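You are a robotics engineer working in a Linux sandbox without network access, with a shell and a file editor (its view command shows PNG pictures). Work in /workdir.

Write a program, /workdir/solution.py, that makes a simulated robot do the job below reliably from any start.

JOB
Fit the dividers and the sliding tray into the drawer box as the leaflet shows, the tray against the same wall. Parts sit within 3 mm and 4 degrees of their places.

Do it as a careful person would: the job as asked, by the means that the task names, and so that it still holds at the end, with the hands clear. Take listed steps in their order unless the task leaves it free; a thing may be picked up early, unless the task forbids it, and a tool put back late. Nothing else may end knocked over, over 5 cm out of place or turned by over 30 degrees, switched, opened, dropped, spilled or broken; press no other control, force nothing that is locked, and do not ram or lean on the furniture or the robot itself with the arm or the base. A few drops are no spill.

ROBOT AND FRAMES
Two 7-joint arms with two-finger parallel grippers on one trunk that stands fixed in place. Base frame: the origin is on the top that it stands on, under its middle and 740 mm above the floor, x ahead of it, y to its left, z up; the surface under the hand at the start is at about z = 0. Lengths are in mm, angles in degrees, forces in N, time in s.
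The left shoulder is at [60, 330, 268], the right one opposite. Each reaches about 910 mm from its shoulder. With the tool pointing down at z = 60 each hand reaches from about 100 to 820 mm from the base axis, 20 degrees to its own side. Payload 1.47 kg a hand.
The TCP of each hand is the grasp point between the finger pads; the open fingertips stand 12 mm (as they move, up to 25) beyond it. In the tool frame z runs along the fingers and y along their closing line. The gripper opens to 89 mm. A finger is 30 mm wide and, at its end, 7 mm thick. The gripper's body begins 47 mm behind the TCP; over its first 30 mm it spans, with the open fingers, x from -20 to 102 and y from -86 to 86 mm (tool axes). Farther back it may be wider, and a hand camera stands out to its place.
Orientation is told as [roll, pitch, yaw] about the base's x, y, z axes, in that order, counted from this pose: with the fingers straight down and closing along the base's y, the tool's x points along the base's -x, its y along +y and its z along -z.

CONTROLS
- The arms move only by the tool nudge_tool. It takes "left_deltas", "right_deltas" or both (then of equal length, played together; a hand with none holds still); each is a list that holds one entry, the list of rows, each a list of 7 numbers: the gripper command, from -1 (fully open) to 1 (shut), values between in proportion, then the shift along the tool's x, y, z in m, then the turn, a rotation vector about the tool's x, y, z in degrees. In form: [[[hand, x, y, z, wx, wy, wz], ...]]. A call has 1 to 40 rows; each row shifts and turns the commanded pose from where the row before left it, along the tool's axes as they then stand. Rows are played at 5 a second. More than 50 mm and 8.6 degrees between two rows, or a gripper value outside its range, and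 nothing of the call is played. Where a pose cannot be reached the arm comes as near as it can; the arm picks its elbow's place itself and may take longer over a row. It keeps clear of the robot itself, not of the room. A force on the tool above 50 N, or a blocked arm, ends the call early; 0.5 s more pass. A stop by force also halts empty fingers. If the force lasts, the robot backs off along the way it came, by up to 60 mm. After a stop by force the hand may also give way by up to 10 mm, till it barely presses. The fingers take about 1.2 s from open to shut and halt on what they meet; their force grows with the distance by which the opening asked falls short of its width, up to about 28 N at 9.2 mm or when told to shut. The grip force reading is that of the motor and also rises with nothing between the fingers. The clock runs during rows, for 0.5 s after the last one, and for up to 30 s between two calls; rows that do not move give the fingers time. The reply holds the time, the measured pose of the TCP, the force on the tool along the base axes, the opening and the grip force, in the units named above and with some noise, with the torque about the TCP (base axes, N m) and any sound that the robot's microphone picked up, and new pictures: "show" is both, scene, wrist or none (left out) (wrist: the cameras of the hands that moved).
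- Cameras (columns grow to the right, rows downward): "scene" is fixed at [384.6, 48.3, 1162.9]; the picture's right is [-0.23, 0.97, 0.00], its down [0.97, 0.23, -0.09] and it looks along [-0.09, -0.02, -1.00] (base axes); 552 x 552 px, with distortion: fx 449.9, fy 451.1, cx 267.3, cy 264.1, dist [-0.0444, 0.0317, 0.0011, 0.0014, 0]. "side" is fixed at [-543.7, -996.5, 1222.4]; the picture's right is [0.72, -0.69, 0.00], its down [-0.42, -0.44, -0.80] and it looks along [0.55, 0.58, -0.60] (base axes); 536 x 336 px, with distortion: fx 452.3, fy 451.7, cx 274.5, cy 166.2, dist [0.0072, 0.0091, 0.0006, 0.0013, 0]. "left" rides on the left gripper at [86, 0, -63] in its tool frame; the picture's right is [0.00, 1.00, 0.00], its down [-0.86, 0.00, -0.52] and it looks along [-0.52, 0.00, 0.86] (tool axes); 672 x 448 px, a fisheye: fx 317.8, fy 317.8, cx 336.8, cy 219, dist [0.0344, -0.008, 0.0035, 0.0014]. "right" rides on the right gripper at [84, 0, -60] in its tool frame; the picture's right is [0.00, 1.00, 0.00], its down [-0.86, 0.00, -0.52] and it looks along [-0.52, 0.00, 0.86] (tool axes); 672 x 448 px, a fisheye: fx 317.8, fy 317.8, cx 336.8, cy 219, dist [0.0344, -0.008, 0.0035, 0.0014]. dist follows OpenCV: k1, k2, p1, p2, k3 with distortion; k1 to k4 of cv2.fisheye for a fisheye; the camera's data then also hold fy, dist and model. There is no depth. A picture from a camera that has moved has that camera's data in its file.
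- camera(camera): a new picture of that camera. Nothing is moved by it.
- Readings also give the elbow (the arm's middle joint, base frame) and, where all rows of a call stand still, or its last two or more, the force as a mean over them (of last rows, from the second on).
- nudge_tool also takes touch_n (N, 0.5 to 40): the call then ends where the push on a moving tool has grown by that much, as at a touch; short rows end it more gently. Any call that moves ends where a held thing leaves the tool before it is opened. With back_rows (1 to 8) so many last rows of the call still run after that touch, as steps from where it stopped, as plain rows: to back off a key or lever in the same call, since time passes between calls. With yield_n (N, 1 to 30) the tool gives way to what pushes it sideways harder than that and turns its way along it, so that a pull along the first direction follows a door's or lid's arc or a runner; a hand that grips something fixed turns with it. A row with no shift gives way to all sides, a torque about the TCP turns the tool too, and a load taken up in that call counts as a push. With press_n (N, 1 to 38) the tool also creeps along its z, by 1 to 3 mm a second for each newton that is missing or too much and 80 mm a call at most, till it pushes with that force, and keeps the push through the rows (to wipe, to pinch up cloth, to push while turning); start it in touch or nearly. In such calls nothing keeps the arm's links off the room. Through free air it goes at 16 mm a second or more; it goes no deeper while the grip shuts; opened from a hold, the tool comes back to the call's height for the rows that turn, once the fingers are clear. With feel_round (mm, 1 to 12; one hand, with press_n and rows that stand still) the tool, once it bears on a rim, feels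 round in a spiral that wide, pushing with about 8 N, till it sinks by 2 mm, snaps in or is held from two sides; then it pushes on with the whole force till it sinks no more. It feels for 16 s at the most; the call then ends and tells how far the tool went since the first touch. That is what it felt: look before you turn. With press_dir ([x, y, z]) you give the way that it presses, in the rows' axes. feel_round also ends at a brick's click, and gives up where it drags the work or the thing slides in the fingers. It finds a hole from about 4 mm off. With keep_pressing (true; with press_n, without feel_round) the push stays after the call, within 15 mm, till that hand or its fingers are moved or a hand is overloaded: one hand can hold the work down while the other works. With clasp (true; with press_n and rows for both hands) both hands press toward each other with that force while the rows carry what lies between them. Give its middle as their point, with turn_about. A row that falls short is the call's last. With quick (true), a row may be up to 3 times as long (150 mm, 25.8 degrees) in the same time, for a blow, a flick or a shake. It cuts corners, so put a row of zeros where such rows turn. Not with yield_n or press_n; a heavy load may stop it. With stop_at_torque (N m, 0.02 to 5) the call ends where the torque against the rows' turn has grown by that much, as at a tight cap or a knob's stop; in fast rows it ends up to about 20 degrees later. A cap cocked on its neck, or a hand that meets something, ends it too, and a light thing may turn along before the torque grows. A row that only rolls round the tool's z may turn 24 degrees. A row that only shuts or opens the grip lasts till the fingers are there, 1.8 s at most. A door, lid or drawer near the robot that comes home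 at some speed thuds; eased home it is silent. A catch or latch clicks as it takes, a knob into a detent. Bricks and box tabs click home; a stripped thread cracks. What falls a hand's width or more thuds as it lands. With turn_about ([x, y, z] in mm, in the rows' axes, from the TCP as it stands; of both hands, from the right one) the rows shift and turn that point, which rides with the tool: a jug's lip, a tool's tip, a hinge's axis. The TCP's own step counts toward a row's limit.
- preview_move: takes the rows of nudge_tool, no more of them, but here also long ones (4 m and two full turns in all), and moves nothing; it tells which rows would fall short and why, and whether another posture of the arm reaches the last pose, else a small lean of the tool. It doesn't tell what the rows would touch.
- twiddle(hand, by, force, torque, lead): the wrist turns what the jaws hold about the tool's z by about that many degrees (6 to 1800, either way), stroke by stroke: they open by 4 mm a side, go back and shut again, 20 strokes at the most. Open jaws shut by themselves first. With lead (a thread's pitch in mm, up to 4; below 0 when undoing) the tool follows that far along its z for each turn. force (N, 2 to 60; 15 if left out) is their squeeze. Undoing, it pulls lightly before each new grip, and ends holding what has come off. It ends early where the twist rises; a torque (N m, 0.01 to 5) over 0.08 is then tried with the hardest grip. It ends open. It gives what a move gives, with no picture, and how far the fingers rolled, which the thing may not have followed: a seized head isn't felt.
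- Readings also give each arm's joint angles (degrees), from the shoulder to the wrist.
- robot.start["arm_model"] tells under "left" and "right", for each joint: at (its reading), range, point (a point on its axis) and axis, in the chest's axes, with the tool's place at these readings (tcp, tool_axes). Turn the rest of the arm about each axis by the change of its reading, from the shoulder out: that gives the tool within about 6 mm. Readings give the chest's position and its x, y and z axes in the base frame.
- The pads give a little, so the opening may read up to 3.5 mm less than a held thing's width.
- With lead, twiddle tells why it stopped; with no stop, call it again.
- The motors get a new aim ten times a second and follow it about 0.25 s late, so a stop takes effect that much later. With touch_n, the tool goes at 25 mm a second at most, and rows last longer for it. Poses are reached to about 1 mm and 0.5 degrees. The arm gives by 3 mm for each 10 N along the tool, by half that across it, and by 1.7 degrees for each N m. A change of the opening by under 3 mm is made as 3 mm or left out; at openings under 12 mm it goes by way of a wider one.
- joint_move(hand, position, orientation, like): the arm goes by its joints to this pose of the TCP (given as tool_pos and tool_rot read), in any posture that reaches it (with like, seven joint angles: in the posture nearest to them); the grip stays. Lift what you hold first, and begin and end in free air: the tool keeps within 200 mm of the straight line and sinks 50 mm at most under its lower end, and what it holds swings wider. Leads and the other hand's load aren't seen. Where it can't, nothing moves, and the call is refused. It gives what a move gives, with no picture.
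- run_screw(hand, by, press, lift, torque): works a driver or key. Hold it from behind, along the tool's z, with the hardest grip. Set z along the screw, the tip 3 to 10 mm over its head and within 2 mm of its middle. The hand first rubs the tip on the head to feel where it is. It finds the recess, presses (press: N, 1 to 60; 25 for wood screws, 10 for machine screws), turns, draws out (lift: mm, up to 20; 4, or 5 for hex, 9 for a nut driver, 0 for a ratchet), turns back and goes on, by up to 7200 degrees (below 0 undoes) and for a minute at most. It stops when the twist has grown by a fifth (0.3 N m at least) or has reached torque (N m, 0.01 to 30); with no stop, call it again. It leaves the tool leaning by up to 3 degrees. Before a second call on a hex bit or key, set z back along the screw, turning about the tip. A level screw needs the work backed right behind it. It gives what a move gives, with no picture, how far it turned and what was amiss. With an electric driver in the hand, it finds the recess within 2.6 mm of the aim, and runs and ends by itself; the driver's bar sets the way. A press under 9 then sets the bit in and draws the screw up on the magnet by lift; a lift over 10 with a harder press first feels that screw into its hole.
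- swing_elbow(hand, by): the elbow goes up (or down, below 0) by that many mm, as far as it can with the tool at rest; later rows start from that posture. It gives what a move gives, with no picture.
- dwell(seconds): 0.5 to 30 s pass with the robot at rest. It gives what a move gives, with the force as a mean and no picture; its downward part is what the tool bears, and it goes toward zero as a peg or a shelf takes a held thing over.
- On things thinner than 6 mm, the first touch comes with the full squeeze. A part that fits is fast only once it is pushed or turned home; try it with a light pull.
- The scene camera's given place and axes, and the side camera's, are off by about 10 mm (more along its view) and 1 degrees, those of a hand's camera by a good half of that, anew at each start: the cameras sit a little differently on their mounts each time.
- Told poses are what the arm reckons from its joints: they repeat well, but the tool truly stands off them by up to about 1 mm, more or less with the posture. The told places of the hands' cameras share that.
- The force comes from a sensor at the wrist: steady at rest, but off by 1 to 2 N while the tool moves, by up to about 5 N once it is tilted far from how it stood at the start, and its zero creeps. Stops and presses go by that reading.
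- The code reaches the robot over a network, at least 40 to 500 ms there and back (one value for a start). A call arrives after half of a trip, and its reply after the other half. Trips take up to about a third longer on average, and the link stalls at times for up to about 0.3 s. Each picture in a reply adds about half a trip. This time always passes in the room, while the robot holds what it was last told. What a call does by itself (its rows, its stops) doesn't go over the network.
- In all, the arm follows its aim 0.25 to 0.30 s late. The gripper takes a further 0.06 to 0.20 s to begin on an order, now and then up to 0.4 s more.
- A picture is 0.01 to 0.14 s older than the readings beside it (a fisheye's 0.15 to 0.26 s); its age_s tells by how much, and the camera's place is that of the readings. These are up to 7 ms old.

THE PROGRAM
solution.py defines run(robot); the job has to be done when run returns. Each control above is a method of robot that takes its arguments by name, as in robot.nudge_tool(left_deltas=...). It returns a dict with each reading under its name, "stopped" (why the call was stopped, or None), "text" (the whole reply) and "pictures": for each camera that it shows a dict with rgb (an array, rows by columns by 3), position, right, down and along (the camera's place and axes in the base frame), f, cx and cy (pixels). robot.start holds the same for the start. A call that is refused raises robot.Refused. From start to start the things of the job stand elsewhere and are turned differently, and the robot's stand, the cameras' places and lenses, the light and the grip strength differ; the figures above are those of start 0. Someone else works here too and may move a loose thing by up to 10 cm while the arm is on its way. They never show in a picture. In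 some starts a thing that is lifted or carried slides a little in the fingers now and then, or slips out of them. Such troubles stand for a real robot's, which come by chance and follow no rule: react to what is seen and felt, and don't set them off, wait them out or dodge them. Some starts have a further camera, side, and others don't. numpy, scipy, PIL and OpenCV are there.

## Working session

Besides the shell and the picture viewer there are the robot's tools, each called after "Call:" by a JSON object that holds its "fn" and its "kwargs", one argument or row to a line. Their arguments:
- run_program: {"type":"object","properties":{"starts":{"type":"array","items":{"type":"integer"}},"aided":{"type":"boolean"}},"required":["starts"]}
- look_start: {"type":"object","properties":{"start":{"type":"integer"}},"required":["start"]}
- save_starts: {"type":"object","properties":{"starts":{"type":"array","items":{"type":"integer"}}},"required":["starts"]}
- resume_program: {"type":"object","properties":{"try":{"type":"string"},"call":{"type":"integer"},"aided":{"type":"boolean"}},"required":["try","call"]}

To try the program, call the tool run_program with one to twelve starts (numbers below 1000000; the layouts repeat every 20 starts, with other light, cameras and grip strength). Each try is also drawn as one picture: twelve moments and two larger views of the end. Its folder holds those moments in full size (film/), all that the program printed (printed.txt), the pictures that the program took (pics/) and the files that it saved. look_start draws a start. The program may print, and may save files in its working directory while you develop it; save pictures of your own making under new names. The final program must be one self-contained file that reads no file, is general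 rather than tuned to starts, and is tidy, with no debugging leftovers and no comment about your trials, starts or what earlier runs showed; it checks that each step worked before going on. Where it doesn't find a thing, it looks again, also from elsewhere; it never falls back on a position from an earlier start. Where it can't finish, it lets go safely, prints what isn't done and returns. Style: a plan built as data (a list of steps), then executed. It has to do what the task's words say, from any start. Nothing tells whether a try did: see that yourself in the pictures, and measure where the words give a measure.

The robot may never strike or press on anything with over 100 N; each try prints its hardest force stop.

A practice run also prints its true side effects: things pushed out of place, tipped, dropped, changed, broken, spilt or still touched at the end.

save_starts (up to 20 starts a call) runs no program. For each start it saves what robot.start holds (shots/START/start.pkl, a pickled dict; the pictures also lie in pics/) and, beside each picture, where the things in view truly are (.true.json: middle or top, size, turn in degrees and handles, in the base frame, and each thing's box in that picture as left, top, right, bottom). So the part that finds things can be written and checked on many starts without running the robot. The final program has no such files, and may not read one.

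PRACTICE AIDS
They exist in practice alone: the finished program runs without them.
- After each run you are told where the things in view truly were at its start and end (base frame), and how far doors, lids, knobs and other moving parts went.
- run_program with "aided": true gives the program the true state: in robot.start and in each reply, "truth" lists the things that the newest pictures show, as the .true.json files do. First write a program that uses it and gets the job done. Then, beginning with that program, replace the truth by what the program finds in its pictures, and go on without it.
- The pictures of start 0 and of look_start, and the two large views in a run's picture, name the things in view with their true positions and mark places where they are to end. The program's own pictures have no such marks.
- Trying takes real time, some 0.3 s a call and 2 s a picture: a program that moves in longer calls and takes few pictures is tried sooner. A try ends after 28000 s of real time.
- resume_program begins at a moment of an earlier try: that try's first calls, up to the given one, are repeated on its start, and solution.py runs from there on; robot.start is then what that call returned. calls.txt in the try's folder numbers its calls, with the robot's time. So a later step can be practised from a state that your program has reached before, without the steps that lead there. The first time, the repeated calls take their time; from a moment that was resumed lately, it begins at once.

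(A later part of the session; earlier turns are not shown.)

```bash
cd /workdir; python3 -c "
import json,pickle
for s in range(20):
    d=pickle.load(open(f'shots/{s}/start.pkl','rb'))
    print('---',s, d['left_tool_pos'],d['left_tool_rot'],d['right_tool_pos'],d['right_tool_rot'],list(d['pictures']), d['pictures']['scene']['position'],d['pictures']['scene']['rgb'].shape, d['pictures']['scene']['f'], d['arm_model']['left']['point'][0], d['chest position'])
    th={}
    for c in d['pictures']:
        for t in json.load(open(f'shots/{s}/pics/000_{c}.true.json'))['things']:
            th[(t['name'],tuple(t['centre']))]=t
    for t in th.values():
        print('   ',t['name'],t['centre'],t['size'],t['yaw'],t['foot_top_z'])
"
```

```text
--- 0 [386.9, 446.6, 332.1] [0.0, 0.0, 0.0] [319.4, -26.8, 381.0] [0.0, 0.0, 0.0] ['scene', 'right', 'left', 'side'] [ 384.6   48.3 1162.9] (552, 552, 3) 449.9 [60.0, 330.0, 0.0] [-0.0, 0.1, 268.0]
    long divider [371.0, 393.0, 35.0] [288.0, 6.0, 45.0] 0.0 [12.0, 57.0]
    long divider [371.0, 501.0, 35.0] [288.0, 6.0, 45.0] 0.0 [12.0, 57.0]
    cross divider [371.0, 321.0, 35.0] [248.0, 6.0, 45.0] 0.0 [12.0, 57.0]
    cross divider [371.0, 357.0, 35.0] [248.0, 6.0, 45.0] 0.0 [12.0, 57.0]
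    cross divider [371.0, 429.0, 35.0] [248.0, 6.0, 45.0] 0.0 [12.0, 57.0]
    cross divider [371.0, 465.0, 35.0] [248.0, 6.0, 45.0] 0.0 [12.0, 57.0]
    sliding tray [371.0, -121.0, 30.0] [104.0, 234.0, 36.0] -90.0 [12.0, 48.0]
    tray divider [301.0, -214.0, 27.0] [93.0, 6.0, 30.0] 0.0 [12.0, 42.0]
    tray divider [441.0, -214.0, 27.0] [93.0, 6.0, 30.0] 0.0 [12.0, 42.0]
    tray divider [371.0, -254.0, 27.0] [93.0, 6.0, 30.0] 0.0 [12.0, 42.0]
    drawer box [371.0, 124.0, 62.0] [320.0, 283.0, 100.0] -90.0 [12.0, 112.0]
    drawer kit board [371.0, 124.0, 13.0] [820.0, 320.0, 26.0] -90.0 [0.0, 26.0]
    carton leaflet [676.0, 295.0, 133.0] [420.0, 193.0, 265.0] 90.0 [0.0, 265.0]
--- 1 [390.9, 247.5, 306.3] [0.0, 0.0, 0.0] [371.1, -125.5, 322.4] [0.0, 0.0, 0.1] ['scene', 'right', 'left', 'side'] [  25.1   62.9 1104.8] (552, 552, 3) 618.6 [60.0, 330.0, 0.0] [0.1, 0.1, 268.0]
    long divider [371.0, 293.0, 35.0] [288.0, 6.0, 45.0] 0.0 [12.0, 57.0]
    long divider [371.0, 401.0, 35.0] [288.0, 6.0, 45.0] 0.0 [12.0, 57.0]
    cross divider [371.0, 221.0, 35.0] [248.0, 6.0, 45.0] 0.0 [12.0, 57.0]
    cross divider [371.0, 257.0, 35.0] [248.0, 6.0, 45.0] 0.0 [12.0, 57.0]
    cross divider [371.0, 329.0, 35.0] [248.0, 6.0, 45.0] 0.0 [12.0, 57.0]
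    cross divider [371.0, 365.0, 35.0] [248.0, 6.0, 45.0] 0.0 [12.0, 57.0]
    sliding tray [371.0, -221.0, 30.0] [104.0, 234.0, 36.0] -90.0 [12.0, 48.0]
    tray divider [301.0, -314.0, 27.0] [93.0, 6.0, 30.0] 0.0 [12.0, 42.0]
    tray divider [441.0, -314.0, 27.0] [93.0, 6.0, 30.0] 0.0 [12.0, 42.0]
    tray divider [371.0, -354.0, 27.0] [93.0, 6.0, 30.0] 0.0 [12.0, 42.0]
    drawer box [371.0, 24.0, 62.0] [320.0, 283.0, 100.0] -90.0 [12.0, 112.0]
    drawer kit board [371.0, 24.0, 13.0] [820.0, 320.0, 26.0] -90.0 [0.0, 26.0]
    carton leaflet [676.0, 195.0, 133.0] [420.0, 193.0, 265.0] 90.0 [0.0, 265.0]
    drawer leaflet [654.0, -298.0, 133.0] [420.0, 193.0, 265.0] -91.0 [0.0, 265.0]
--- 2 [377.4, 266.1, 293.1] [0.0, 0.0, -0.2] [383.5, -79.5, 301.5] [0.0, 0.0, 0.0] ['scene', 'right', 'left', 'side'] [ 645.9 -160.5 1099.9] (552, 552, 3) 484.5 [60.0, 330.0, 0.0] [-0.0, 0.1, 268.0]
    long divider [371.0, 343.0, 35.0] [288.0, 6.0, 45.0] 0.0 [12.0, 57.0]
    long divider [371.0, 451.0, 35.0] [288.0, 6.0, 45.0] 0.0 [12.0, 57.0]
    cross divider [371.0, 271.0, 35.0] [248.0, 6.0, 45.0] 0.0 [12.0, 57.0]
    cross divider [371.0, 307.0, 35.0] [248.0, 6.0, 45.0] 0.0 [12.0, 57.0]
    cross divider [371.0, 379.0, 35.0] [248.0, 6.0, 45.0] 0.0 [12.0, 57.0]
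    cross divider [371.0, 415.0, 35.0] [248.0, 6.0, 45.0] 0.0 [12.0, 57.0]
    sliding tray [371.0, -171.0, 30.0] [104.0, 234.0, 36.0] -90.0 [12.0, 48.0]
    tray divider [301.0, -264.0, 27.0] [93.0, 6.0, 30.0] 0.0 [12.0, 42.0]
    tray divider [441.0, -264.0, 27.0] [93.0, 6.0, 30.0] 0.0 [12.0, 42.0]
    tray divider [371.0, -304.0, 27.0] [93.0, 6.0, 30.0] 0.0 [12.0, 42.0]
    drawer box [371.0, 74.0, 62.0] [320.0, 283.0, 100.0] -90.0 [12.0, 112.0]
    drawer kit board [371.0, 74.0, 13.0] [820.0, 320.0, 26.0] -90.0 [0.0, 26.0]
    carton leaflet [676.0, 245.0, 133.0] [420.0, 193.0, 265.0] 90.0 [0.0, 265.0]
    drawer leaflet [656.0, -278.0, 133.0] [420.0, 193.0, 265.0] -91.0 [0.0, 265.0]
--- 3 [377.1, 105.5, 340.3] [0.1, 0.0, -0.1] [395.0, -241.1, 307.1] [0.0, 0.0, 0.0] ['scene', 'right', 'left', 'side'] [ 517.6 -425.4 1465.8] (552, 552, 3) 616.1 [60.0, 330.0, 0.0] [-0.1, 0.0, 268.0]
    long divider [371.0, 193.0, 35.0] [288.0, 6.0, 45.0] 0.0 [12.0, 57.0]
    long divider [371.0, 301.0, 35.0] [288.0, 6.0, 45.0] 0.0 [12.0, 57.0]
    cross divider [371.0, 121.0, 35.0] [248.0, 6.0, 45.0] 0.0 [12.0, 57.0]
    cross divider [371.0, 157.0, 35.0] [248.0, 6.0, 45.0] 0.0 [12.0, 57.0]
    cross divider [371.0, 229.0, 35.0] [248.0, 6.0, 45.0] 0.0 [12.0, 57.0]
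    cross divider [371.0, 265.0, 35.0] [248.0, 6.0, 45.0] 0.0 [12.0, 57.0]
    sliding tray [371.0, -321.0, 30.0] [104.0, 234.0, 36.0] -90.0 [12.0, 48.0]
    tray divider [301.0, -414.0, 27.0] [93.0, 6.0, 30.0] 0.0 [12.0, 42.0]
    tray divider [441.0, -414.0, 27.0] [93.0, 6.0, 30.0] 0.0 [12.0, 42.0]
    tray divider [371.0, -454.0, 27.0] [93.0, 6.0, 30.0] 0.0 [12.0, 42.0]
    drawer box [371.0, -76.0, 62.0] [320.0, 283.0, 100.0] -90.0 [12.0, 112.0]
    drawer kit board [371.0, -76.0, 13.0] [820.0, 320.0, 26.0] -90.0 [0.0, 26.0]
    drawer leaflet [648.0, -405.0, 133.0] [420.0, 193.0, 265.0] -88.0 [0.0, 265.0]
    carton leaflet [676.0, 95.0, 133.0] [420.0, 193.0, 265.0] 90.0 [0.0, 265.0]
--- 4 [372.8, 274.0, 338.9] [0.1, 0.1, 0.1] [383.6, -77.8, 363.5] [0.0, 0.0, 0.1] ['scene', 'right', 'left', 'side'] [ 168.1  -47.5 1141.3] (552, 552, 3) 512.0 [60.0, 330.0, 0.0] [0.1, 0.1, 268.1]
    long divider [371.0, 293.0, 35.0] [288.0, 6.0, 45.0] 0.0 [12.0, 57.0]
    long divider [371.0, 401.0, 35.0] [288.0, 6.0, 45.0] 0.0 [12.0, 57.0]
    cross divider [371.0, 221.0, 35.0] [248.0, 6.0, 45.0] 0.0 [12.0, 57.0]
    cross divider [371.0, 257.0, 35.0] [248.0, 6.0, 45.0] 0.0 [12.0, 57.0]
    cross divider [371.0, 329.0, 35.0] [248.0, 6.0, 45.0] 0.0 [12.0, 57.0]
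    cross divider [371.0, 365.0, 35.0] [248.0, 6.0, 45.0] 0.0 [12.0, 57.0]
    sliding tray [371.0, -221.0, 30.0] [104.0, 234.0, 36.0] -90.0 [12.0, 48.0]
    tray divider [301.0, -314.0, 27.0] [93.0, 6.0, 30.0] 0.0 [12.0, 42.0]
    tray divider [441.0, -314.0, 27.0] [93.0, 6.0, 30.0] 0.0 [12.0, 42.0]
    tray divider [371.0, -354.0, 27.0] [93.0, 6.0, 30.0] 0.0 [12.0, 42.0]
    drawer box [371.0, 24.0, 62.0] [320.0, 283.0, 100.0] -90.0 [12.0, 112.0]
    drawer kit board [371.0, 24.0, 13.0] [820.0, 320.0, 26.0] -90.0 [0.0, 26.0]
    carton leaflet [676.0, 195.0, 133.0] [420.0, 193.0, 265.0] 90.0 [0.0, 265.0]
    drawer leaflet [645.0, -311.0, 133.0] [420.0, 193.0, 265.0] -91.0 [0.0, 265.0]
--- 5 [269.1, 671.6, 279.2] [0.0, 0.1, 0.1] [381.8, -86.6, 322.3] [0.0, 0.0, 0.0] ['scene', 'right', 'left', 'side'] [  46.   231.1 1218.1] (552, 552, 3) 639.1 [60.0, 330.0, 0.0] [-0.1, -0.0, 268.0]
    long divider [371.0, 343.0, 35.0] [288.0, 6.0, 45.0] 0.0 [12.0, 57.0]
    long divider [371.0, 451.0, 35.0] [288.0, 6.0, 45.0] 0.0 [12.0, 57.0]
    cross divider [371.0, 271.0, 35.0] [248.0, 6.0, 45.0] 0.0 [12.0, 57.0]
    cross divider [371.0, 307.0, 35.0] [248.0, 6.0, 45.0] 0.0 [12.0, 57.0]
    cross divider [371.0, 379.0, 35.0] [248.0, 6.0, 45.0] 0.0 [12.0, 57.0]
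    cross divider [371.0, 415.0, 35.0] [248.0, 6.0, 45.0] 0.0 [12.0, 57.0]
    sliding tray [371.0, -171.0, 30.0] [104.0, 234.0, 36.0] -90.0 [12.0, 48.0]
    tray divider [301.0, -264.0, 27.0] [93.0, 6.0, 30.0] 0.0 [12.0, 42.0]
    tray divider [441.0, -264.0, 27.0] [93.0, 6.0, 30.0] 0.0 [12.0, 42.0]
    tray divider [371.0, -304.0, 27.0] [93.0, 6.0, 30.0] 0.0 [12.0, 42.0]
    drawer box [371.0, 74.0, 62.0] [320.0, 283.0, 100.0] -90.0 [12.0, 112.0]
    drawer kit board [371.0, 74.0, 13.0] [820.0, 320.0, 26.0] -90.0 [0.0, 26.0]
    drawer leaflet [644.0, -264.0, 133.0] [420.0, 193.0, 265.0] -89.0 [0.0, 265.0]
--- 6 [411.1, 213.8, 295.6] [-0.1, -0.1, 0.1] [383.7, -78.6, 289.6] [0.0, 0.0, 0.0] ['scene', 'right', 'left', 'side'] [  55.9   59.9 1124.3] (552, 552, 3) 533.8 [60.0, 330.0, 0.0] [-0.1, -0.0, 268.1]
    long divider [371.0, 293.0, 35.0] [288.0, 6.0, 45.0] 0.0 [12.0, 57.0]
    long divider [371.0, 401.0, 35.0] [288.0, 6.0, 45.0] 0.0 [12.0, 57.0]
    cross divider [371.0, 221.0, 35.0] [248.0, 6.0, 45.0] 0.0 [12.0, 57.0]
    cross divider [371.0, 257.0, 35.0] [248.0, 6.0, 45.0] 0.0 [12.0, 57.0]
    cross divider [371.0, 329.0, 35.0] [248.0, 6.0, 45.0] 0.0 [12.0, 57.0]
    cross divider [371.0, 365.0, 35.0] [248.0, 6.0, 45.0] 0.0 [12.0, 57.0]
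    sliding tray [371.0, -221.0, 30.0] [104.0, 234.0, 36.0] -90.0 [12.0, 48.0]
    tray divider [301.0, -314.0, 27.0] [93.0, 6.0, 30.0] 0.0 [12.0, 42.0]
    tray divider [441.0, -314.0, 27.0] [93.0, 6.0, 30.0] 0.0 [12.0, 42.0]
    tray divider [371.0, -354.0, 27.0] [93.0, 6.0, 30.0] 0.0 [12.0, 42.0]
    drawer box [371.0, 24.0, 62.0] [320.0, 283.0, 100.0] -90.0 [12.0, 112.0]
    drawer kit board [371.0, 24.0, 13.0] [820.0, 320.0, 26.0] -90.0 [0.0, 26.0]
    carton leaflet [676.0, 195.0, 133.0] [420.0, 193.0, 265.0] 90.0 [0.0, 265.0]
    drawer leaflet [652.0, -313.0, 133.0] [420.0, 193.0, 265.0] -89.0 [0.0, 265.0]
--- 7 [453.9, 396.5, 291.4] [-0.1, 0.0, 0.0] [389.0, -44.9, 308.2] [0.0, 0.0, 0.1] ['scene', 'right', 'left', 'side'] [ 688.3  -29.5 1094. ] (552, 552, 3) 464.0 [60.0, 330.0, 0.0] [-0.0, 0.1, 268.1]
    long divider [371.0, 343.0, 35.0] [288.0, 6.0, 45.0] 0.0 [12.0, 57.0]
    long divider [371.0, 451.0, 35.0] [288.0, 6.0, 45.0] 0.0 [12.0, 57.0]
    cross divider [371.0, 271.0, 35.0] [248.0, 6.0, 45.0] 0.0 [12.0, 57.0]
    cross divider [371.0, 307.0, 35.0] [248.0, 6.0, 45.0] 0.0 [12.0, 57.0]
    cross divider [371.0, 379.0, 35.0] [248.0, 6.0, 45.0] 0.0 [12.0, 57.0]
    cross divider [371.0, 415.0, 35.0] [248.0, 6.0, 45.0] 0.0 [12.0, 57.0]
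    sliding tray [371.0, -171.0, 30.0] [104.0, 234.0, 36.0] -90.0 [12.0, 48.0]
    tray divider [301.0, -264.0, 27.0] [93.0, 6.0, 30.0] 0.0 [12.0, 42.0]
    tray divider [441.0, -264.0, 27.0] [93.0, 6.0, 30.0] 0.0 [12.0, 42.0]
    tray divider [371.0, -304.0, 27.0] [93.0, 6.0, 30.0] 0.0 [12.0, 42.0]
    drawer box [371.0, 74.0, 62.0] [320.0, 283.0, 100.0] -90.0 [12.0, 112.0]
    drawer kit board [371.0, 74.0, 13.0] [820.0, 320.0, 26.0] -90.0 [0.0, 26.0]
    carton leaflet [676.0, 245.0, 133.0] [420.0, 193.0, 265.0] 90.0 [0.0, 265.0]
    drawer leaflet [649.0, -270.0, 133.0] [420.0, 193.0, 265.0] -90.0 [0.0, 265.0]
--- 8 [389.4, 250.4, 336.3] [0.0, -0.2, 0.0] [382.6, -82.6, 331.1] [0.2, 0.2, -0.2] ['scene', 'right', 'left', 'side'] [  92.2  -32.8 1141.4] (552, 552, 3) 498.5 [60.0, 330.0, 0.0] [-0.0, 0.1, 267.9]
    long divider [371.0, 293.0, 35.0] [288.0, 6.0, 45.0] 0.0 [12.0, 57.0]
    long divider [371.0, 401.0, 35.0] [288.0, 6.0, 45.0] 0.0 [12.0, 57.0]
    cross divider [371.0, 221.0, 35.0] [248.0, 6.0, 45.0] 0.0 [12.0, 57.0]
    cross divider [371.0, 257.0, 35.0] [248.0, 6.0, 45.0] 0.0 [12.0, 57.0]
    cross divider [371.0, 329.0, 35.0] [248.0, 6.0, 45.0] 0.0 [12.0, 57.0]
    cross divider [371.0, 365.0, 35.0] [248.0, 6.0, 45.0] 0.0 [12.0, 57.0]
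    sliding tray [371.0, -221.0, 30.0] [104.0, 234.0, 36.0] -90.0 [12.0, 48.0]
    tray divider [301.0, -314.0, 27.0] [93.0, 6.0, 30.0] 0.0 [12.0, 42.0]
    tray divider [441.0, -314.0, 27.0] [93.0, 6.0, 30.0] 0.0 [12.0, 42.0]
    tray divider [371.0, -354.0, 27.0] [93.0, 6.0, 30.0] 0.0 [12.0, 42.0]
    drawer box [371.0, 24.0, 62.0] [320.0, 283.0, 100.0] -90.0 [12.0, 112.0]
    drawer kit board [371.0, 24.0, 13.0] [820.0, 320.0, 26.0] -90.0 [0.0, 26.0]
    carton leaflet [676.0, 195.0, 133.0] [420.0, 193.0, 265.0] 90.0 [0.0, 265.0]
    drawer leaflet [640.0, -324.0, 133.0] [420.0, 193.0, 265.0] -89.0 [0.0, 265.0]
--- 9 [344.3, 186.4, 382.3] [0.0, -0.1, 0.1] [376.0, -109.8, 348.0] [0.0, 0.0, 0.0] ['scene', 'right', 'left', 'side'] [ 572.2  113.8 1117.6] (552, 552, 3) 503.5 [60.0, 330.0, 0.0] [-0.1, 0.1, 268.0]
    long divider [371.0, 293.0, 35.0] [288.0, 6.0, 45.0] 0.0 [12.0, 57.0]
    long divider [371.0, 401.0, 35.0] [288.0, 6.0, 45.0] 0.0 [12.0, 57.0]
    cross divider [371.0, 221.0, 35.0] [248.0, 6.0, 45.0] 0.0 [12.0, 57.0]
    cross divider [371.0, 257.0, 35.0] [248.0, 6.0, 45.0] 0.0 [12.0, 57.0]
    cross divider [371.0, 329.0, 35.0] [248.0, 6.0, 45.0] 0.0 [12.0, 57.0]
    cross divider [371.0, 365.0, 35.0] [248.0, 6.0, 45.0] 0.0 [12.0, 57.0]
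    sliding tray [371.0, -221.0, 30.0] [104.0, 234.0, 36.0] -90.0 [12.0, 48.0]
    tray divider [301.0, -314.0, 27.0] [93.0, 6.0, 30.0] 0.0 [12.0, 42.0]
    tray divider [441.0, -314.0, 27.0] [93.0, 6.0, 30.0] 0.0 [12.0, 42.0]
    tray divider [371.0, -354.0, 27.0] [93.0, 6.0, 30.0] 0.0 [12.0, 42.0]
    drawer box [371.0, 24.0, 62.0] [320.0, 283.0, 100.0] -90.0 [12.0, 112.0]
    drawer kit board [371.0, 24.0, 13.0] [820.0, 320.0, 26.0] -90.0 [0.0, 26.0]
    drawer leaflet [652.0, -305.0, 133.0] [420.0, 193.0, 265.0] -91.0 [0.0, 265.0]
--- 10 [463.7, 227.6, 290.4] [0.0, 0.0, 0.0] [424.7, -184.3, 307.4] [0.0, -0.1, 0.0] ['scene', 'right', 'left', 'side'] [ 545.5 -385.3 1463.4] (552, 552, 3) 602.1 [60.0, 330.0, 0.0] [-0.0, -0.1, 268.1]
    long divider [371.0, 243.0, 35.0] [288.0, 6.0, 45.0] 0.0 [12.0, 57.0]
    long divider [371.0, 351.0, 35.0] [288.0, 6.0, 45.0] 0.0 [12.0, 57.0]
    cross divider [371.0, 171.0, 35.0] [248.0, 6.0, 45.0] 0.0 [12.0, 57.0]
    cross divider [371.0, 207.0, 35.0] [248.0, 6.0, 45.0] 0.0 [12.0, 57.0]
    cross divider [371.0, 279.0, 35.0] [248.0, 6.0, 45.0] 0.0 [12.0, 57.0]
    cross divider [371.0, 315.0, 35.0] [248.0, 6.0, 45.0] 0.0 [12.0, 57.0]
    sliding tray [371.0, -271.0, 30.0] [104.0, 234.0, 36.0] -90.0 [12.0, 48.0]
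    tray divider [301.0, -364.0, 27.0] [93.0, 6.0, 30.0] 0.0 [12.0, 42.0]
    tray divider [441.0, -364.0, 27.0] [93.0, 6.0, 30.0] 0.0 [12.0, 42.0]
    tray divider [371.0, -404.0, 27.0] [93.0, 6.0, 30.0] 0.0 [12.0, 42.0]
    drawer box [371.0, -26.0, 62.0] [320.0, 283.0, 100.0] -90.0 [12.0, 112.0]
    carton leaflet [676.0, 145.0, 133.0] [420.0, 193.0, 265.0] 90.0 [0.0, 265.0]
    drawer kit board [371.0, -26.0, 13.0] [820.0, 320.0, 26.0] -90.0 [0.0, 26.0]
    drawer leaflet [659.0, -362.0, 133.0] [420.0, 193.0, 265.0] -89.0 [0.0, 265.0]
--- 11 [386.0, 256.1, 329.5] [-0.1, -0.1, 0.2] [382.4, -85.7, 292.8] [0.1, 0.0, 0.0] ['scene', 'right', 'left', 'side'] [ 504.1  -67.3 1149.7] (552, 552, 3) 487.4 [60.0, 330.0, 0.0] [0.1, 0.1, 268.0]
    long divider [371.0, 293.0, 35.0] [288.0, 6.0, 45.0] 0.0 [12.0, 57.0]
    long divider [371.0, 401.0, 35.0] [288.0, 6.0, 45.0] 0.0 [12.0, 57.0]
    cross divider [371.0, 221.0, 35.0] [248.0, 6.0, 45.0] 0.0 [12.0, 57.0]
    cross divider [371.0, 257.0, 35.0] [248.0, 6.0, 45.0] 0.0 [12.0, 57.0]
    cross divider [371.0, 329.0, 35.0] [248.0, 6.0, 45.0] 0.0 [12.0, 57.0]
    cross divider [371.0, 365.0, 35.0] [248.0, 6.0, 45.0] 0.0 [12.0, 57.0]
    sliding tray [371.0, -221.0, 30.0] [104.0, 234.0, 36.0] -90.0 [12.0, 48.0]
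    tray divider [301.0, -314.0, 27.0] [93.0, 6.0, 30.0] 0.0 [12.0, 42.0]
    tray divider [441.0, -314.0, 27.0] [93.0, 6.0, 30.0] 0.0 [12.0, 42.0]
    tray divider [371.0, -354.0, 27.0] [93.0, 6.0, 30.0] 0.0 [12.0, 42.0]
    drawer box [371.0, 24.0, 62.0] [320.0, 283.0, 100.0] -90.0 [12.0, 112.0]
    drawer kit board [371.0, 24.0, 13.0] [820.0, 320.0, 26.0] -90.0 [0.0, 26.0]
    carton leaflet [676.0, 195.0, 133.0] [420.0, 193.0, 265.0] 90.0 [0.0, 265.0]
    drawer leaflet [652.0, -325.0, 133.0] [420.0, 193.0, 265.0] -92.0 [0.0, 265.0]
--- 12 [365.3, 140.5, 368.0] [0.2, -0.1, -0.1] [374.4, -114.3, 362.5] [0.0, 0.0, 0.1] ['scene', 'right', 'left', 'side'] [ 650.5 -242.8 1078.6] (552, 552, 3) 507.0 [60.0, 330.0, 0.0] [0.1, -0.1, 268.1]
    long divider [371.0, 243.0, 35.0] [288.0, 6.0, 45.0] 0.0 [12.0, 57.0]
    long divider [371.0, 351.0, 35.0] [288.0, 6.0, 45.0] 0.0 [12.0, 57.0]
    cross divider [371.0, 171.0, 35.0] [248.0, 6.0, 45.0] 0.0 [12.0, 57.0]
    cross divider [371.0, 207.0, 35.0] [248.0, 6.0, 45.0] 0.0 [12.0, 57.0]
    cross divider [371.0, 279.0, 35.0] [248.0, 6.0, 45.0] 0.0 [12.0, 57.0]
    cross divider [371.0, 315.0, 35.0] [248.0, 6.0, 45.0] 0.0 [12.0, 57.0]
    sliding tray [371.0, -271.0, 30.0] [104.0, 234.0, 36.0] -90.0 [12.0, 48.0]
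    tray divider [301.0, -364.0, 27.0] [93.0, 6.0, 30.0] 0.0 [12.0, 42.0]
    tray divider [441.0, -364.0, 27.0] [93.0, 6.0, 30.0] 0.0 [12.0, 42.0]
    tray divider [371.0, -404.0, 27.0] [93.0, 6.0, 30.0] 0.0 [12.0, 42.0]
    drawer box [371.0, -26.0, 62.0] [320.0, 283.0, 100.0] -90.0 [12.0, 112.0]
    drawer kit board [371.0, -26.0, 13.0] [820.0, 320.0, 26.0] -90.0 [0.0, 26.0]
    carton leaflet [676.0, 145.0, 133.0] [420.0, 193.0, 265.0] 90.0 [0.0, 265.0]
    drawer leaflet [643.0, -344.0, 133.0] [420.0, 193.0, 265.0] -90.0 [0.0, 265.0]
--- 13 [326.2, 215.4, 355.1] [0.2, 0.0, -0.3] [383.9, -75.8, 307.0] [-0.1, 0.2, 0.1] ['scene', 'right', 'left', 'side'] [ 688.6  -64.6 1090.2] (552, 552, 3) 461.6 [60.0, 330.0, 0.0] [-0.1, -0.1, 268.0]
    long divider [371.0, 293.0, 35.0] [288.0, 6.0, 45.0] 0.0 [12.0, 57.0]
    long divider [371.0, 401.0, 35.0] [288.0, 6.0, 45.0] 0.0 [12.0, 57.0]
    cross divider [371.0, 221.0, 35.0] [248.0, 6.0, 45.0] 0.0 [12.0, 57.0]
    cross divider [371.0, 257.0, 35.0] [248.0, 6.0, 45.0] 0.0 [12.0, 57.0]
    cross divider [371.0, 329.0, 35.0] [248.0, 6.0, 45.0] 0.0 [12.0, 57.0]
    cross divider [371.0, 365.0, 35.0] [248.0, 6.0, 45.0] 0.0 [12.0, 57.0]
    sliding tray [371.0, -221.0, 30.0] [104.0, 234.0, 36.0] -90.0 [12.0, 48.0]
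    tray divider [301.0, -314.0, 27.0] [93.0, 6.0, 30.0] 0.0 [12.0, 42.0]
    tray divider [441.0, -314.0, 27.0] [93.0, 6.0, 30.0] 0.0 [12.0, 42.0]
    tray divider [371.0, -354.0, 27.0] [93.0, 6.0, 30.0] 0.0 [12.0, 42.0]
    drawer box [371.0, 24.0, 62.0] [320.0, 283.0, 100.0] -90.0 [12.0, 112.0]
    drawer kit board [371.0, 24.0, 13.0] [820.0, 320.0, 26.0] -90.0 [0.0, 26.0]
    drawer leaflet [648.0, -315.0, 133.0] [420.0, 193.0, 265.0] -91.0 [0.0, 265.0]
--- 14 [352.6, 170.4, 353.6] [0.0, 0.1, 0.1] [483.5, -127.4, 284.2] [0.0, 0.0, 0.0] ['scene', 'right', 'left', 'side'] [  53.5  168.3 1103. ] (552, 552, 3) 575.8 [60.0, 330.0, 0.0] [-0.1, -0.2, 268.0]
    long divider [371.0, 293.0, 35.0] [288.0, 6.0, 45.0] 0.0 [12.0, 57.0]
    long divider [371.0, 401.0, 35.0] [288.0, 6.0, 45.0] 0.0 [12.0, 57.0]
    cross divider [371.0, 221.0, 35.0] [248.0, 6.0, 45.0] 0.0 [12.0, 57.0]
    cross divider [371.0, 257.0, 35.0] [248.0, 6.0, 45.0] 0.0 [12.0, 57.0]
    cross divider [371.0, 329.0, 35.0] [248.0, 6.0, 45.0] 0.0 [12.0, 57.0]
    cross divider [371.0, 365.0, 35.0] [248.0, 6.0, 45.0] 0.0 [12.0, 57.0]
    sliding tray [371.0, -221.0, 30.0] [104.0, 234.0, 36.0] -90.0 [12.0, 48.0]
    tray divider [301.0, -314.0, 27.0] [93.0, 6.0, 30.0] 0.0 [12.0, 42.0]
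    tray divider [441.0, -314.0, 27.0] [93.0, 6.0, 30.0] 0.0 [12.0, 42.0]
    tray divider [371.0, -354.0, 27.0] [93.0, 6.0, 30.0] 0.0 [12.0, 42.0]
    drawer leaflet [644.0, -305.0, 133.0] [420.0, 193.0, 265.0] -89.0 [0.0, 265.0]
    drawer box [371.0, 24.0, 62.0] [320.0, 283.0, 100.0] -90.0 [12.0, 112.0]
    drawer kit board [371.0, 24.0, 13.0] [820.0, 320.0, 26.0] -90.0 [0.0, 26.0]
    label feeder [834.0, -155.0, 38.0] [120.0, 118.0, 75.0] 90.0 [0.0, 75.0]
    carton leaflet [676.0, 195.0, 133.0] [420.0, 193.0, 265.0] 90.0 [0.0, 265.0]
    contents label [860.0, -155.0, 75.0] [76.0, 114.0, 0.0] 90.0 [75.0, 76.0]
--- 15 [423.7, 485.4, 370.6] [0.0, -0.2, 0.0] [319.1, -27.0, 384.9] [0.0, 0.0, 0.0] ['scene', 'right', 'left', 'side'] [ 613.7 -165.2 1434.2] (552, 552, 3) 633.8 [60.0, 330.0, 0.0] [0.0, -0.0, 267.9]
    long divider [371.0, 393.0, 35.0] [288.0, 6.0, 45.0] 0.0 [12.0, 57.0]
    long divider [371.0, 501.0, 35.0] [288.0, 6.0, 45.0] 0.0 [12.0, 57.0]
    cross divider [371.0, 321.0, 35.0] [248.0, 6.0, 45.0] 0.0 [12.0, 57.0]
    cross divider [371.0, 357.0, 35.0] [248.0, 6.0, 45.0] 0.0 [12.0, 57.0]
    cross divider [371.0, 429.0, 35.0] [248.0, 6.0, 45.0] 0.0 [12.0, 57.0]
    cross divider [371.0, 465.0, 35.0] [248.0, 6.0, 45.0] 0.0 [12.0, 57.0]
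    sliding tray [371.0, -121.0, 30.0] [104.0, 234.0, 36.0] -90.0 [12.0, 48.0]
    tray divider [301.0, -214.0, 27.0] [93.0, 6.0, 30.0] 0.0 [12.0, 42.0]
    tray divider [441.0, -214.0, 27.0] [93.0, 6.0, 30.0] 0.0 [12.0, 42.0]
    tray divider [371.0, -254.0, 27.0] [93.0, 6.0, 30.0] 0.0 [12.0, 42.0]
    drawer box [371.0, 124.0, 62.0] [320.0, 283.0, 100.0] -90.0 [12.0, 112.0]
    drawer kit board [371.0, 124.0, 13.0] [820.0, 320.0, 26.0] -90.0 [0.0, 26.0]
    carton leaflet [676.0, 295.0, 133.0] [420.0, 193.0, 265.0] 90.0 [0.0, 265.0]
--- 16 [390.3, 248.8, 281.7] [0.0, -0.1, 0.1] [378.9, -100.8, 311.9] [-0.1, 0.1, -0.3] ['scene', 'right', 'left', 'side'] [ 208.3 -208.2 1498.3] (552, 552, 3) 648.9 [60.0, 330.0, 0.0] [-0.2, 0.1, 267.9]
    long divider [371.0, 293.0, 35.0] [288.0, 6.0, 45.0] 0.0 [12.0, 57.0]
    long divider [371.0, 401.0, 35.0] [288.0, 6.0, 45.0] 0.0 [12.0, 57.0]
    cross divider [371.0, 221.0, 35.0] [248.0, 6.0, 45.0] 0.0 [12.0, 57.0]
    cross divider [371.0, 257.0, 35.0] [248.0, 6.0, 45.0] 0.0 [12.0, 57.0]
    cross divider [371.0, 329.0, 35.0] [248.0, 6.0, 45.0] 0.0 [12.0, 57.0]
    cross divider [371.0, 365.0, 35.0] [248.0, 6.0, 45.0] 0.0 [12.0, 57.0]
    sliding tray [371.0, -221.0, 30.0] [104.0, 234.0, 36.0] -90.0 [12.0, 48.0]
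    tray divider [301.0, -314.0, 27.0] [93.0, 6.0, 30.0] 0.0 [12.0, 42.0]
    tray divider [441.0, -314.0, 27.0] [93.0, 6.0, 30.0] 0.0 [12.0, 42.0]
    tray divider [371.0, -354.0, 27.0] [93.0, 6.0, 30.0] 0.0 [12.0, 42.0]
    drawer box [371.0, 24.0, 62.0] [320.0, 283.0, 100.0] -90.0 [12.0, 112.0]
    drawer kit board [371.0, 24.0, 13.0] [820.0, 320.0, 26.0] -90.0 [0.0, 26.0]
    carton leaflet [676.0, 195.0, 133.0] [420.0, 193.0, 265.0] 90.0 [0.0, 265.0]
    drawer leaflet [643.0, -311.0, 133.0] [420.0, 193.0, 265.0] -88.0 [0.0, 265.0]
--- 17 [377.5, 103.2, 332.4] [0.0, 0.0, 0.0] [381.0, -262.2, 330.0] [0.0, 0.0, 0.0] ['scene', 'right', 'left', 'side'] [  48.1 -112.2 1109.8] (552, 552, 3) 576.7 [60.0, 330.0, 0.0] [0.2, 0.1, 267.9]
    long divider [371.0, 193.0, 35.0] [288.0, 6.0, 45.0] 0.0 [12.0, 57.0]
    long divider [371.0, 301.0, 35.0] [288.0, 6.0, 45.0] 0.0 [12.0, 57.0]
    cross divider [371.0, 121.0, 35.0] [248.0, 6.0, 45.0] 0.0 [12.0, 57.0]
    cross divider [371.0, 157.0, 35.0] [248.0, 6.0, 45.0] 0.0 [12.0, 57.0]
    cross divider [371.0, 229.0, 35.0] [248.0, 6.0, 45.0] 0.0 [12.0, 57.0]
    cross divider [371.0, 265.0, 35.0] [248.0, 6.0, 45.0] 0.0 [12.0, 57.0]
    sliding tray [327.0, -317.0, 30.0] [104.0, 234.0, 36.0] 91.0 [12.0, 48.0]
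    tray divider [301.0, -414.0, 27.0] [93.0, 6.0, 30.0] 0.0 [12.0, 42.0]
    tray divider [441.0, -414.0, 27.0] [93.0, 6.0, 30.0] 0.0 [12.0, 42.0]
    tray divider [371.0, -454.0, 27.0] [93.0, 6.0, 30.0] 0.0 [12.0, 42.0]
    drawer box [371.0, -76.0, 62.0] [320.0, 283.0, 100.0] -90.0 [12.0, 112.0]
    drawer leaflet [643.0, -358.0, 133.0] [420.0, 193.0, 265.0] -89.0 [0.0, 265.0]
    drawer kit board [371.0, -76.0, 13.0] [820.0, 320.0, 26.0] -90.0 [0.0, 26.0]
    carton leaflet [676.0, 95.0, 133.0] [420.0, 193.0, 265.0] 90.0 [0.0, 265.0]
--- 18 [323.1, 221.1, 362.7] [0.0, 0.0, 0.0] [368.9, -131.4, 370.4] [-0.1, 0.1, 0.1] ['scene', 'right', 'left', 'side'] [ -52.8   13.4 1083. ] (552, 552, 3) 540.0 [60.0, 330.0, 0.0] [-0.1, 0.0, 268.0]
    long divider [371.0, 293.0, 35.0] [288.0, 6.0, 45.0] 0.0 [12.0, 57.0]
    long divider [371.0, 401.0, 35.0] [288.0, 6.0, 45.0] 0.0 [12.0, 57.0]
    cross divider [371.0, 221.0, 35.0] [248.0, 6.0, 45.0] 0.0 [12.0, 57.0]
    cross divider [371.0, 257.0, 35.0] [248.0, 6.0, 45.0] 0.0 [12.0, 57.0]
    cross divider [371.0, 329.0, 35.0] [248.0, 6.0, 45.0] 0.0 [12.0, 57.0]
    cross divider [371.0, 365.0, 35.0] [248.0, 6.0, 45.0] 0.0 [12.0, 57.0]
    sliding tray [371.0, -221.0, 30.0] [104.0, 234.0, 36.0] -90.0 [12.0, 48.0]
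    tray divider [301.0, -314.0, 27.0] [93.0, 6.0, 30.0] 0.0 [12.0, 42.0]
    tray divider [441.0, -314.0, 27.0] [93.0, 6.0, 30.0] 0.0 [12.0, 42.0]
    tray divider [371.0, -354.0, 27.0] [93.0, 6.0, 30.0] 0.0 [12.0, 42.0]
    drawer box [371.0, 24.0, 62.0] [320.0, 283.0, 100.0] -90.0 [12.0, 112.0]
    drawer kit board [371.0, 24.0, 13.0] [820.0, 320.0, 26.0] -90.0 [0.0, 26.0]
    drawer leaflet [643.0, -303.0, 133.0] [420.0, 193.0, 265.0] -90.0 [0.0, 265.0]
--- 19 [326.7, 215.8, 364.3] [-0.1, 0.0, 0.1] [370.1, -126.7, 370.8] [0.0, 0.1, 0.1] ['scene', 'right', 'left', 'side'] [ 589.3 -191.2 1100.5] (552, 552, 3) 473.3 [60.0, 330.0, 0.0] [0.1, 0.0, 268.1]
    long divider [371.0, 293.0, 35.0] [288.0, 6.0, 45.0] 0.0 [12.0, 57.0]
    long divider [371.0, 401.0, 35.0] [288.0, 6.0, 45.0] 0.0 [12.0, 57.0]
    cross divider [371.0, 221.0, 35.0] [248.0, 6.0, 45.0] 0.0 [12.0, 57.0]
    cross divider [371.0, 257.0, 35.0] [248.0, 6.0, 45.0] 0.0 [12.0, 57.0]
    cross divider [371.0, 329.0, 35.0] [248.0, 6.0, 45.0] 0.0 [12.0, 57.0]
    cross divider [371.0, 365.0, 35.0] [248.0, 6.0, 45.0] 0.0 [12.0, 57.0]
    sliding tray [371.0, -221.0, 30.0] [104.0, 234.0, 36.0] -90.0 [12.0, 48.0]
    tray divider [301.0, -314.0, 27.0] [93.0, 6.0, 30.0] 0.0 [12.0, 42.0]
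    tray divider [441.0, -314.0, 27.0] [93.0, 6.0, 30.0] 0.0 [12.0, 42.0]
    tray divider [371.0, -354.0, 27.0] [93.0, 6.0, 30.0] 0.0 [12.0, 42.0]
    drawer box [371.0, 24.0, 62.0] [320.0, 283.0, 100.0] -90.0 [12.0, 112.0]
    drawer kit board [371.0, 24.0, 13.0] [820.0, 320.0, 26.0] -90.0 [0.0, 26.0]
    drawer leaflet [653.0, -283.0, 133.0] [420.0, 193.0, 265.0] -89.0 [0.0, 265.0]
```

```bash
cd /workdir; mkdir -p tmp; python3 -c "
import cv2,numpy as np
for k in range(0,20,6):
    ims=[cv2.resize(cv2.imread(f'shots/{s}/pics/000_scene.png'),(552,552)) for s in range(k,min(k+6,20))]
    while len(ims)<6: ims.append(np.zeros_like(ims[0]))
    cv2.imwrite(f'tmp/m{k}.png',np.vstack([np.hstack(ims[:3]),np.hstack(ims[3:])]))
"
```

```text
(no output)
```

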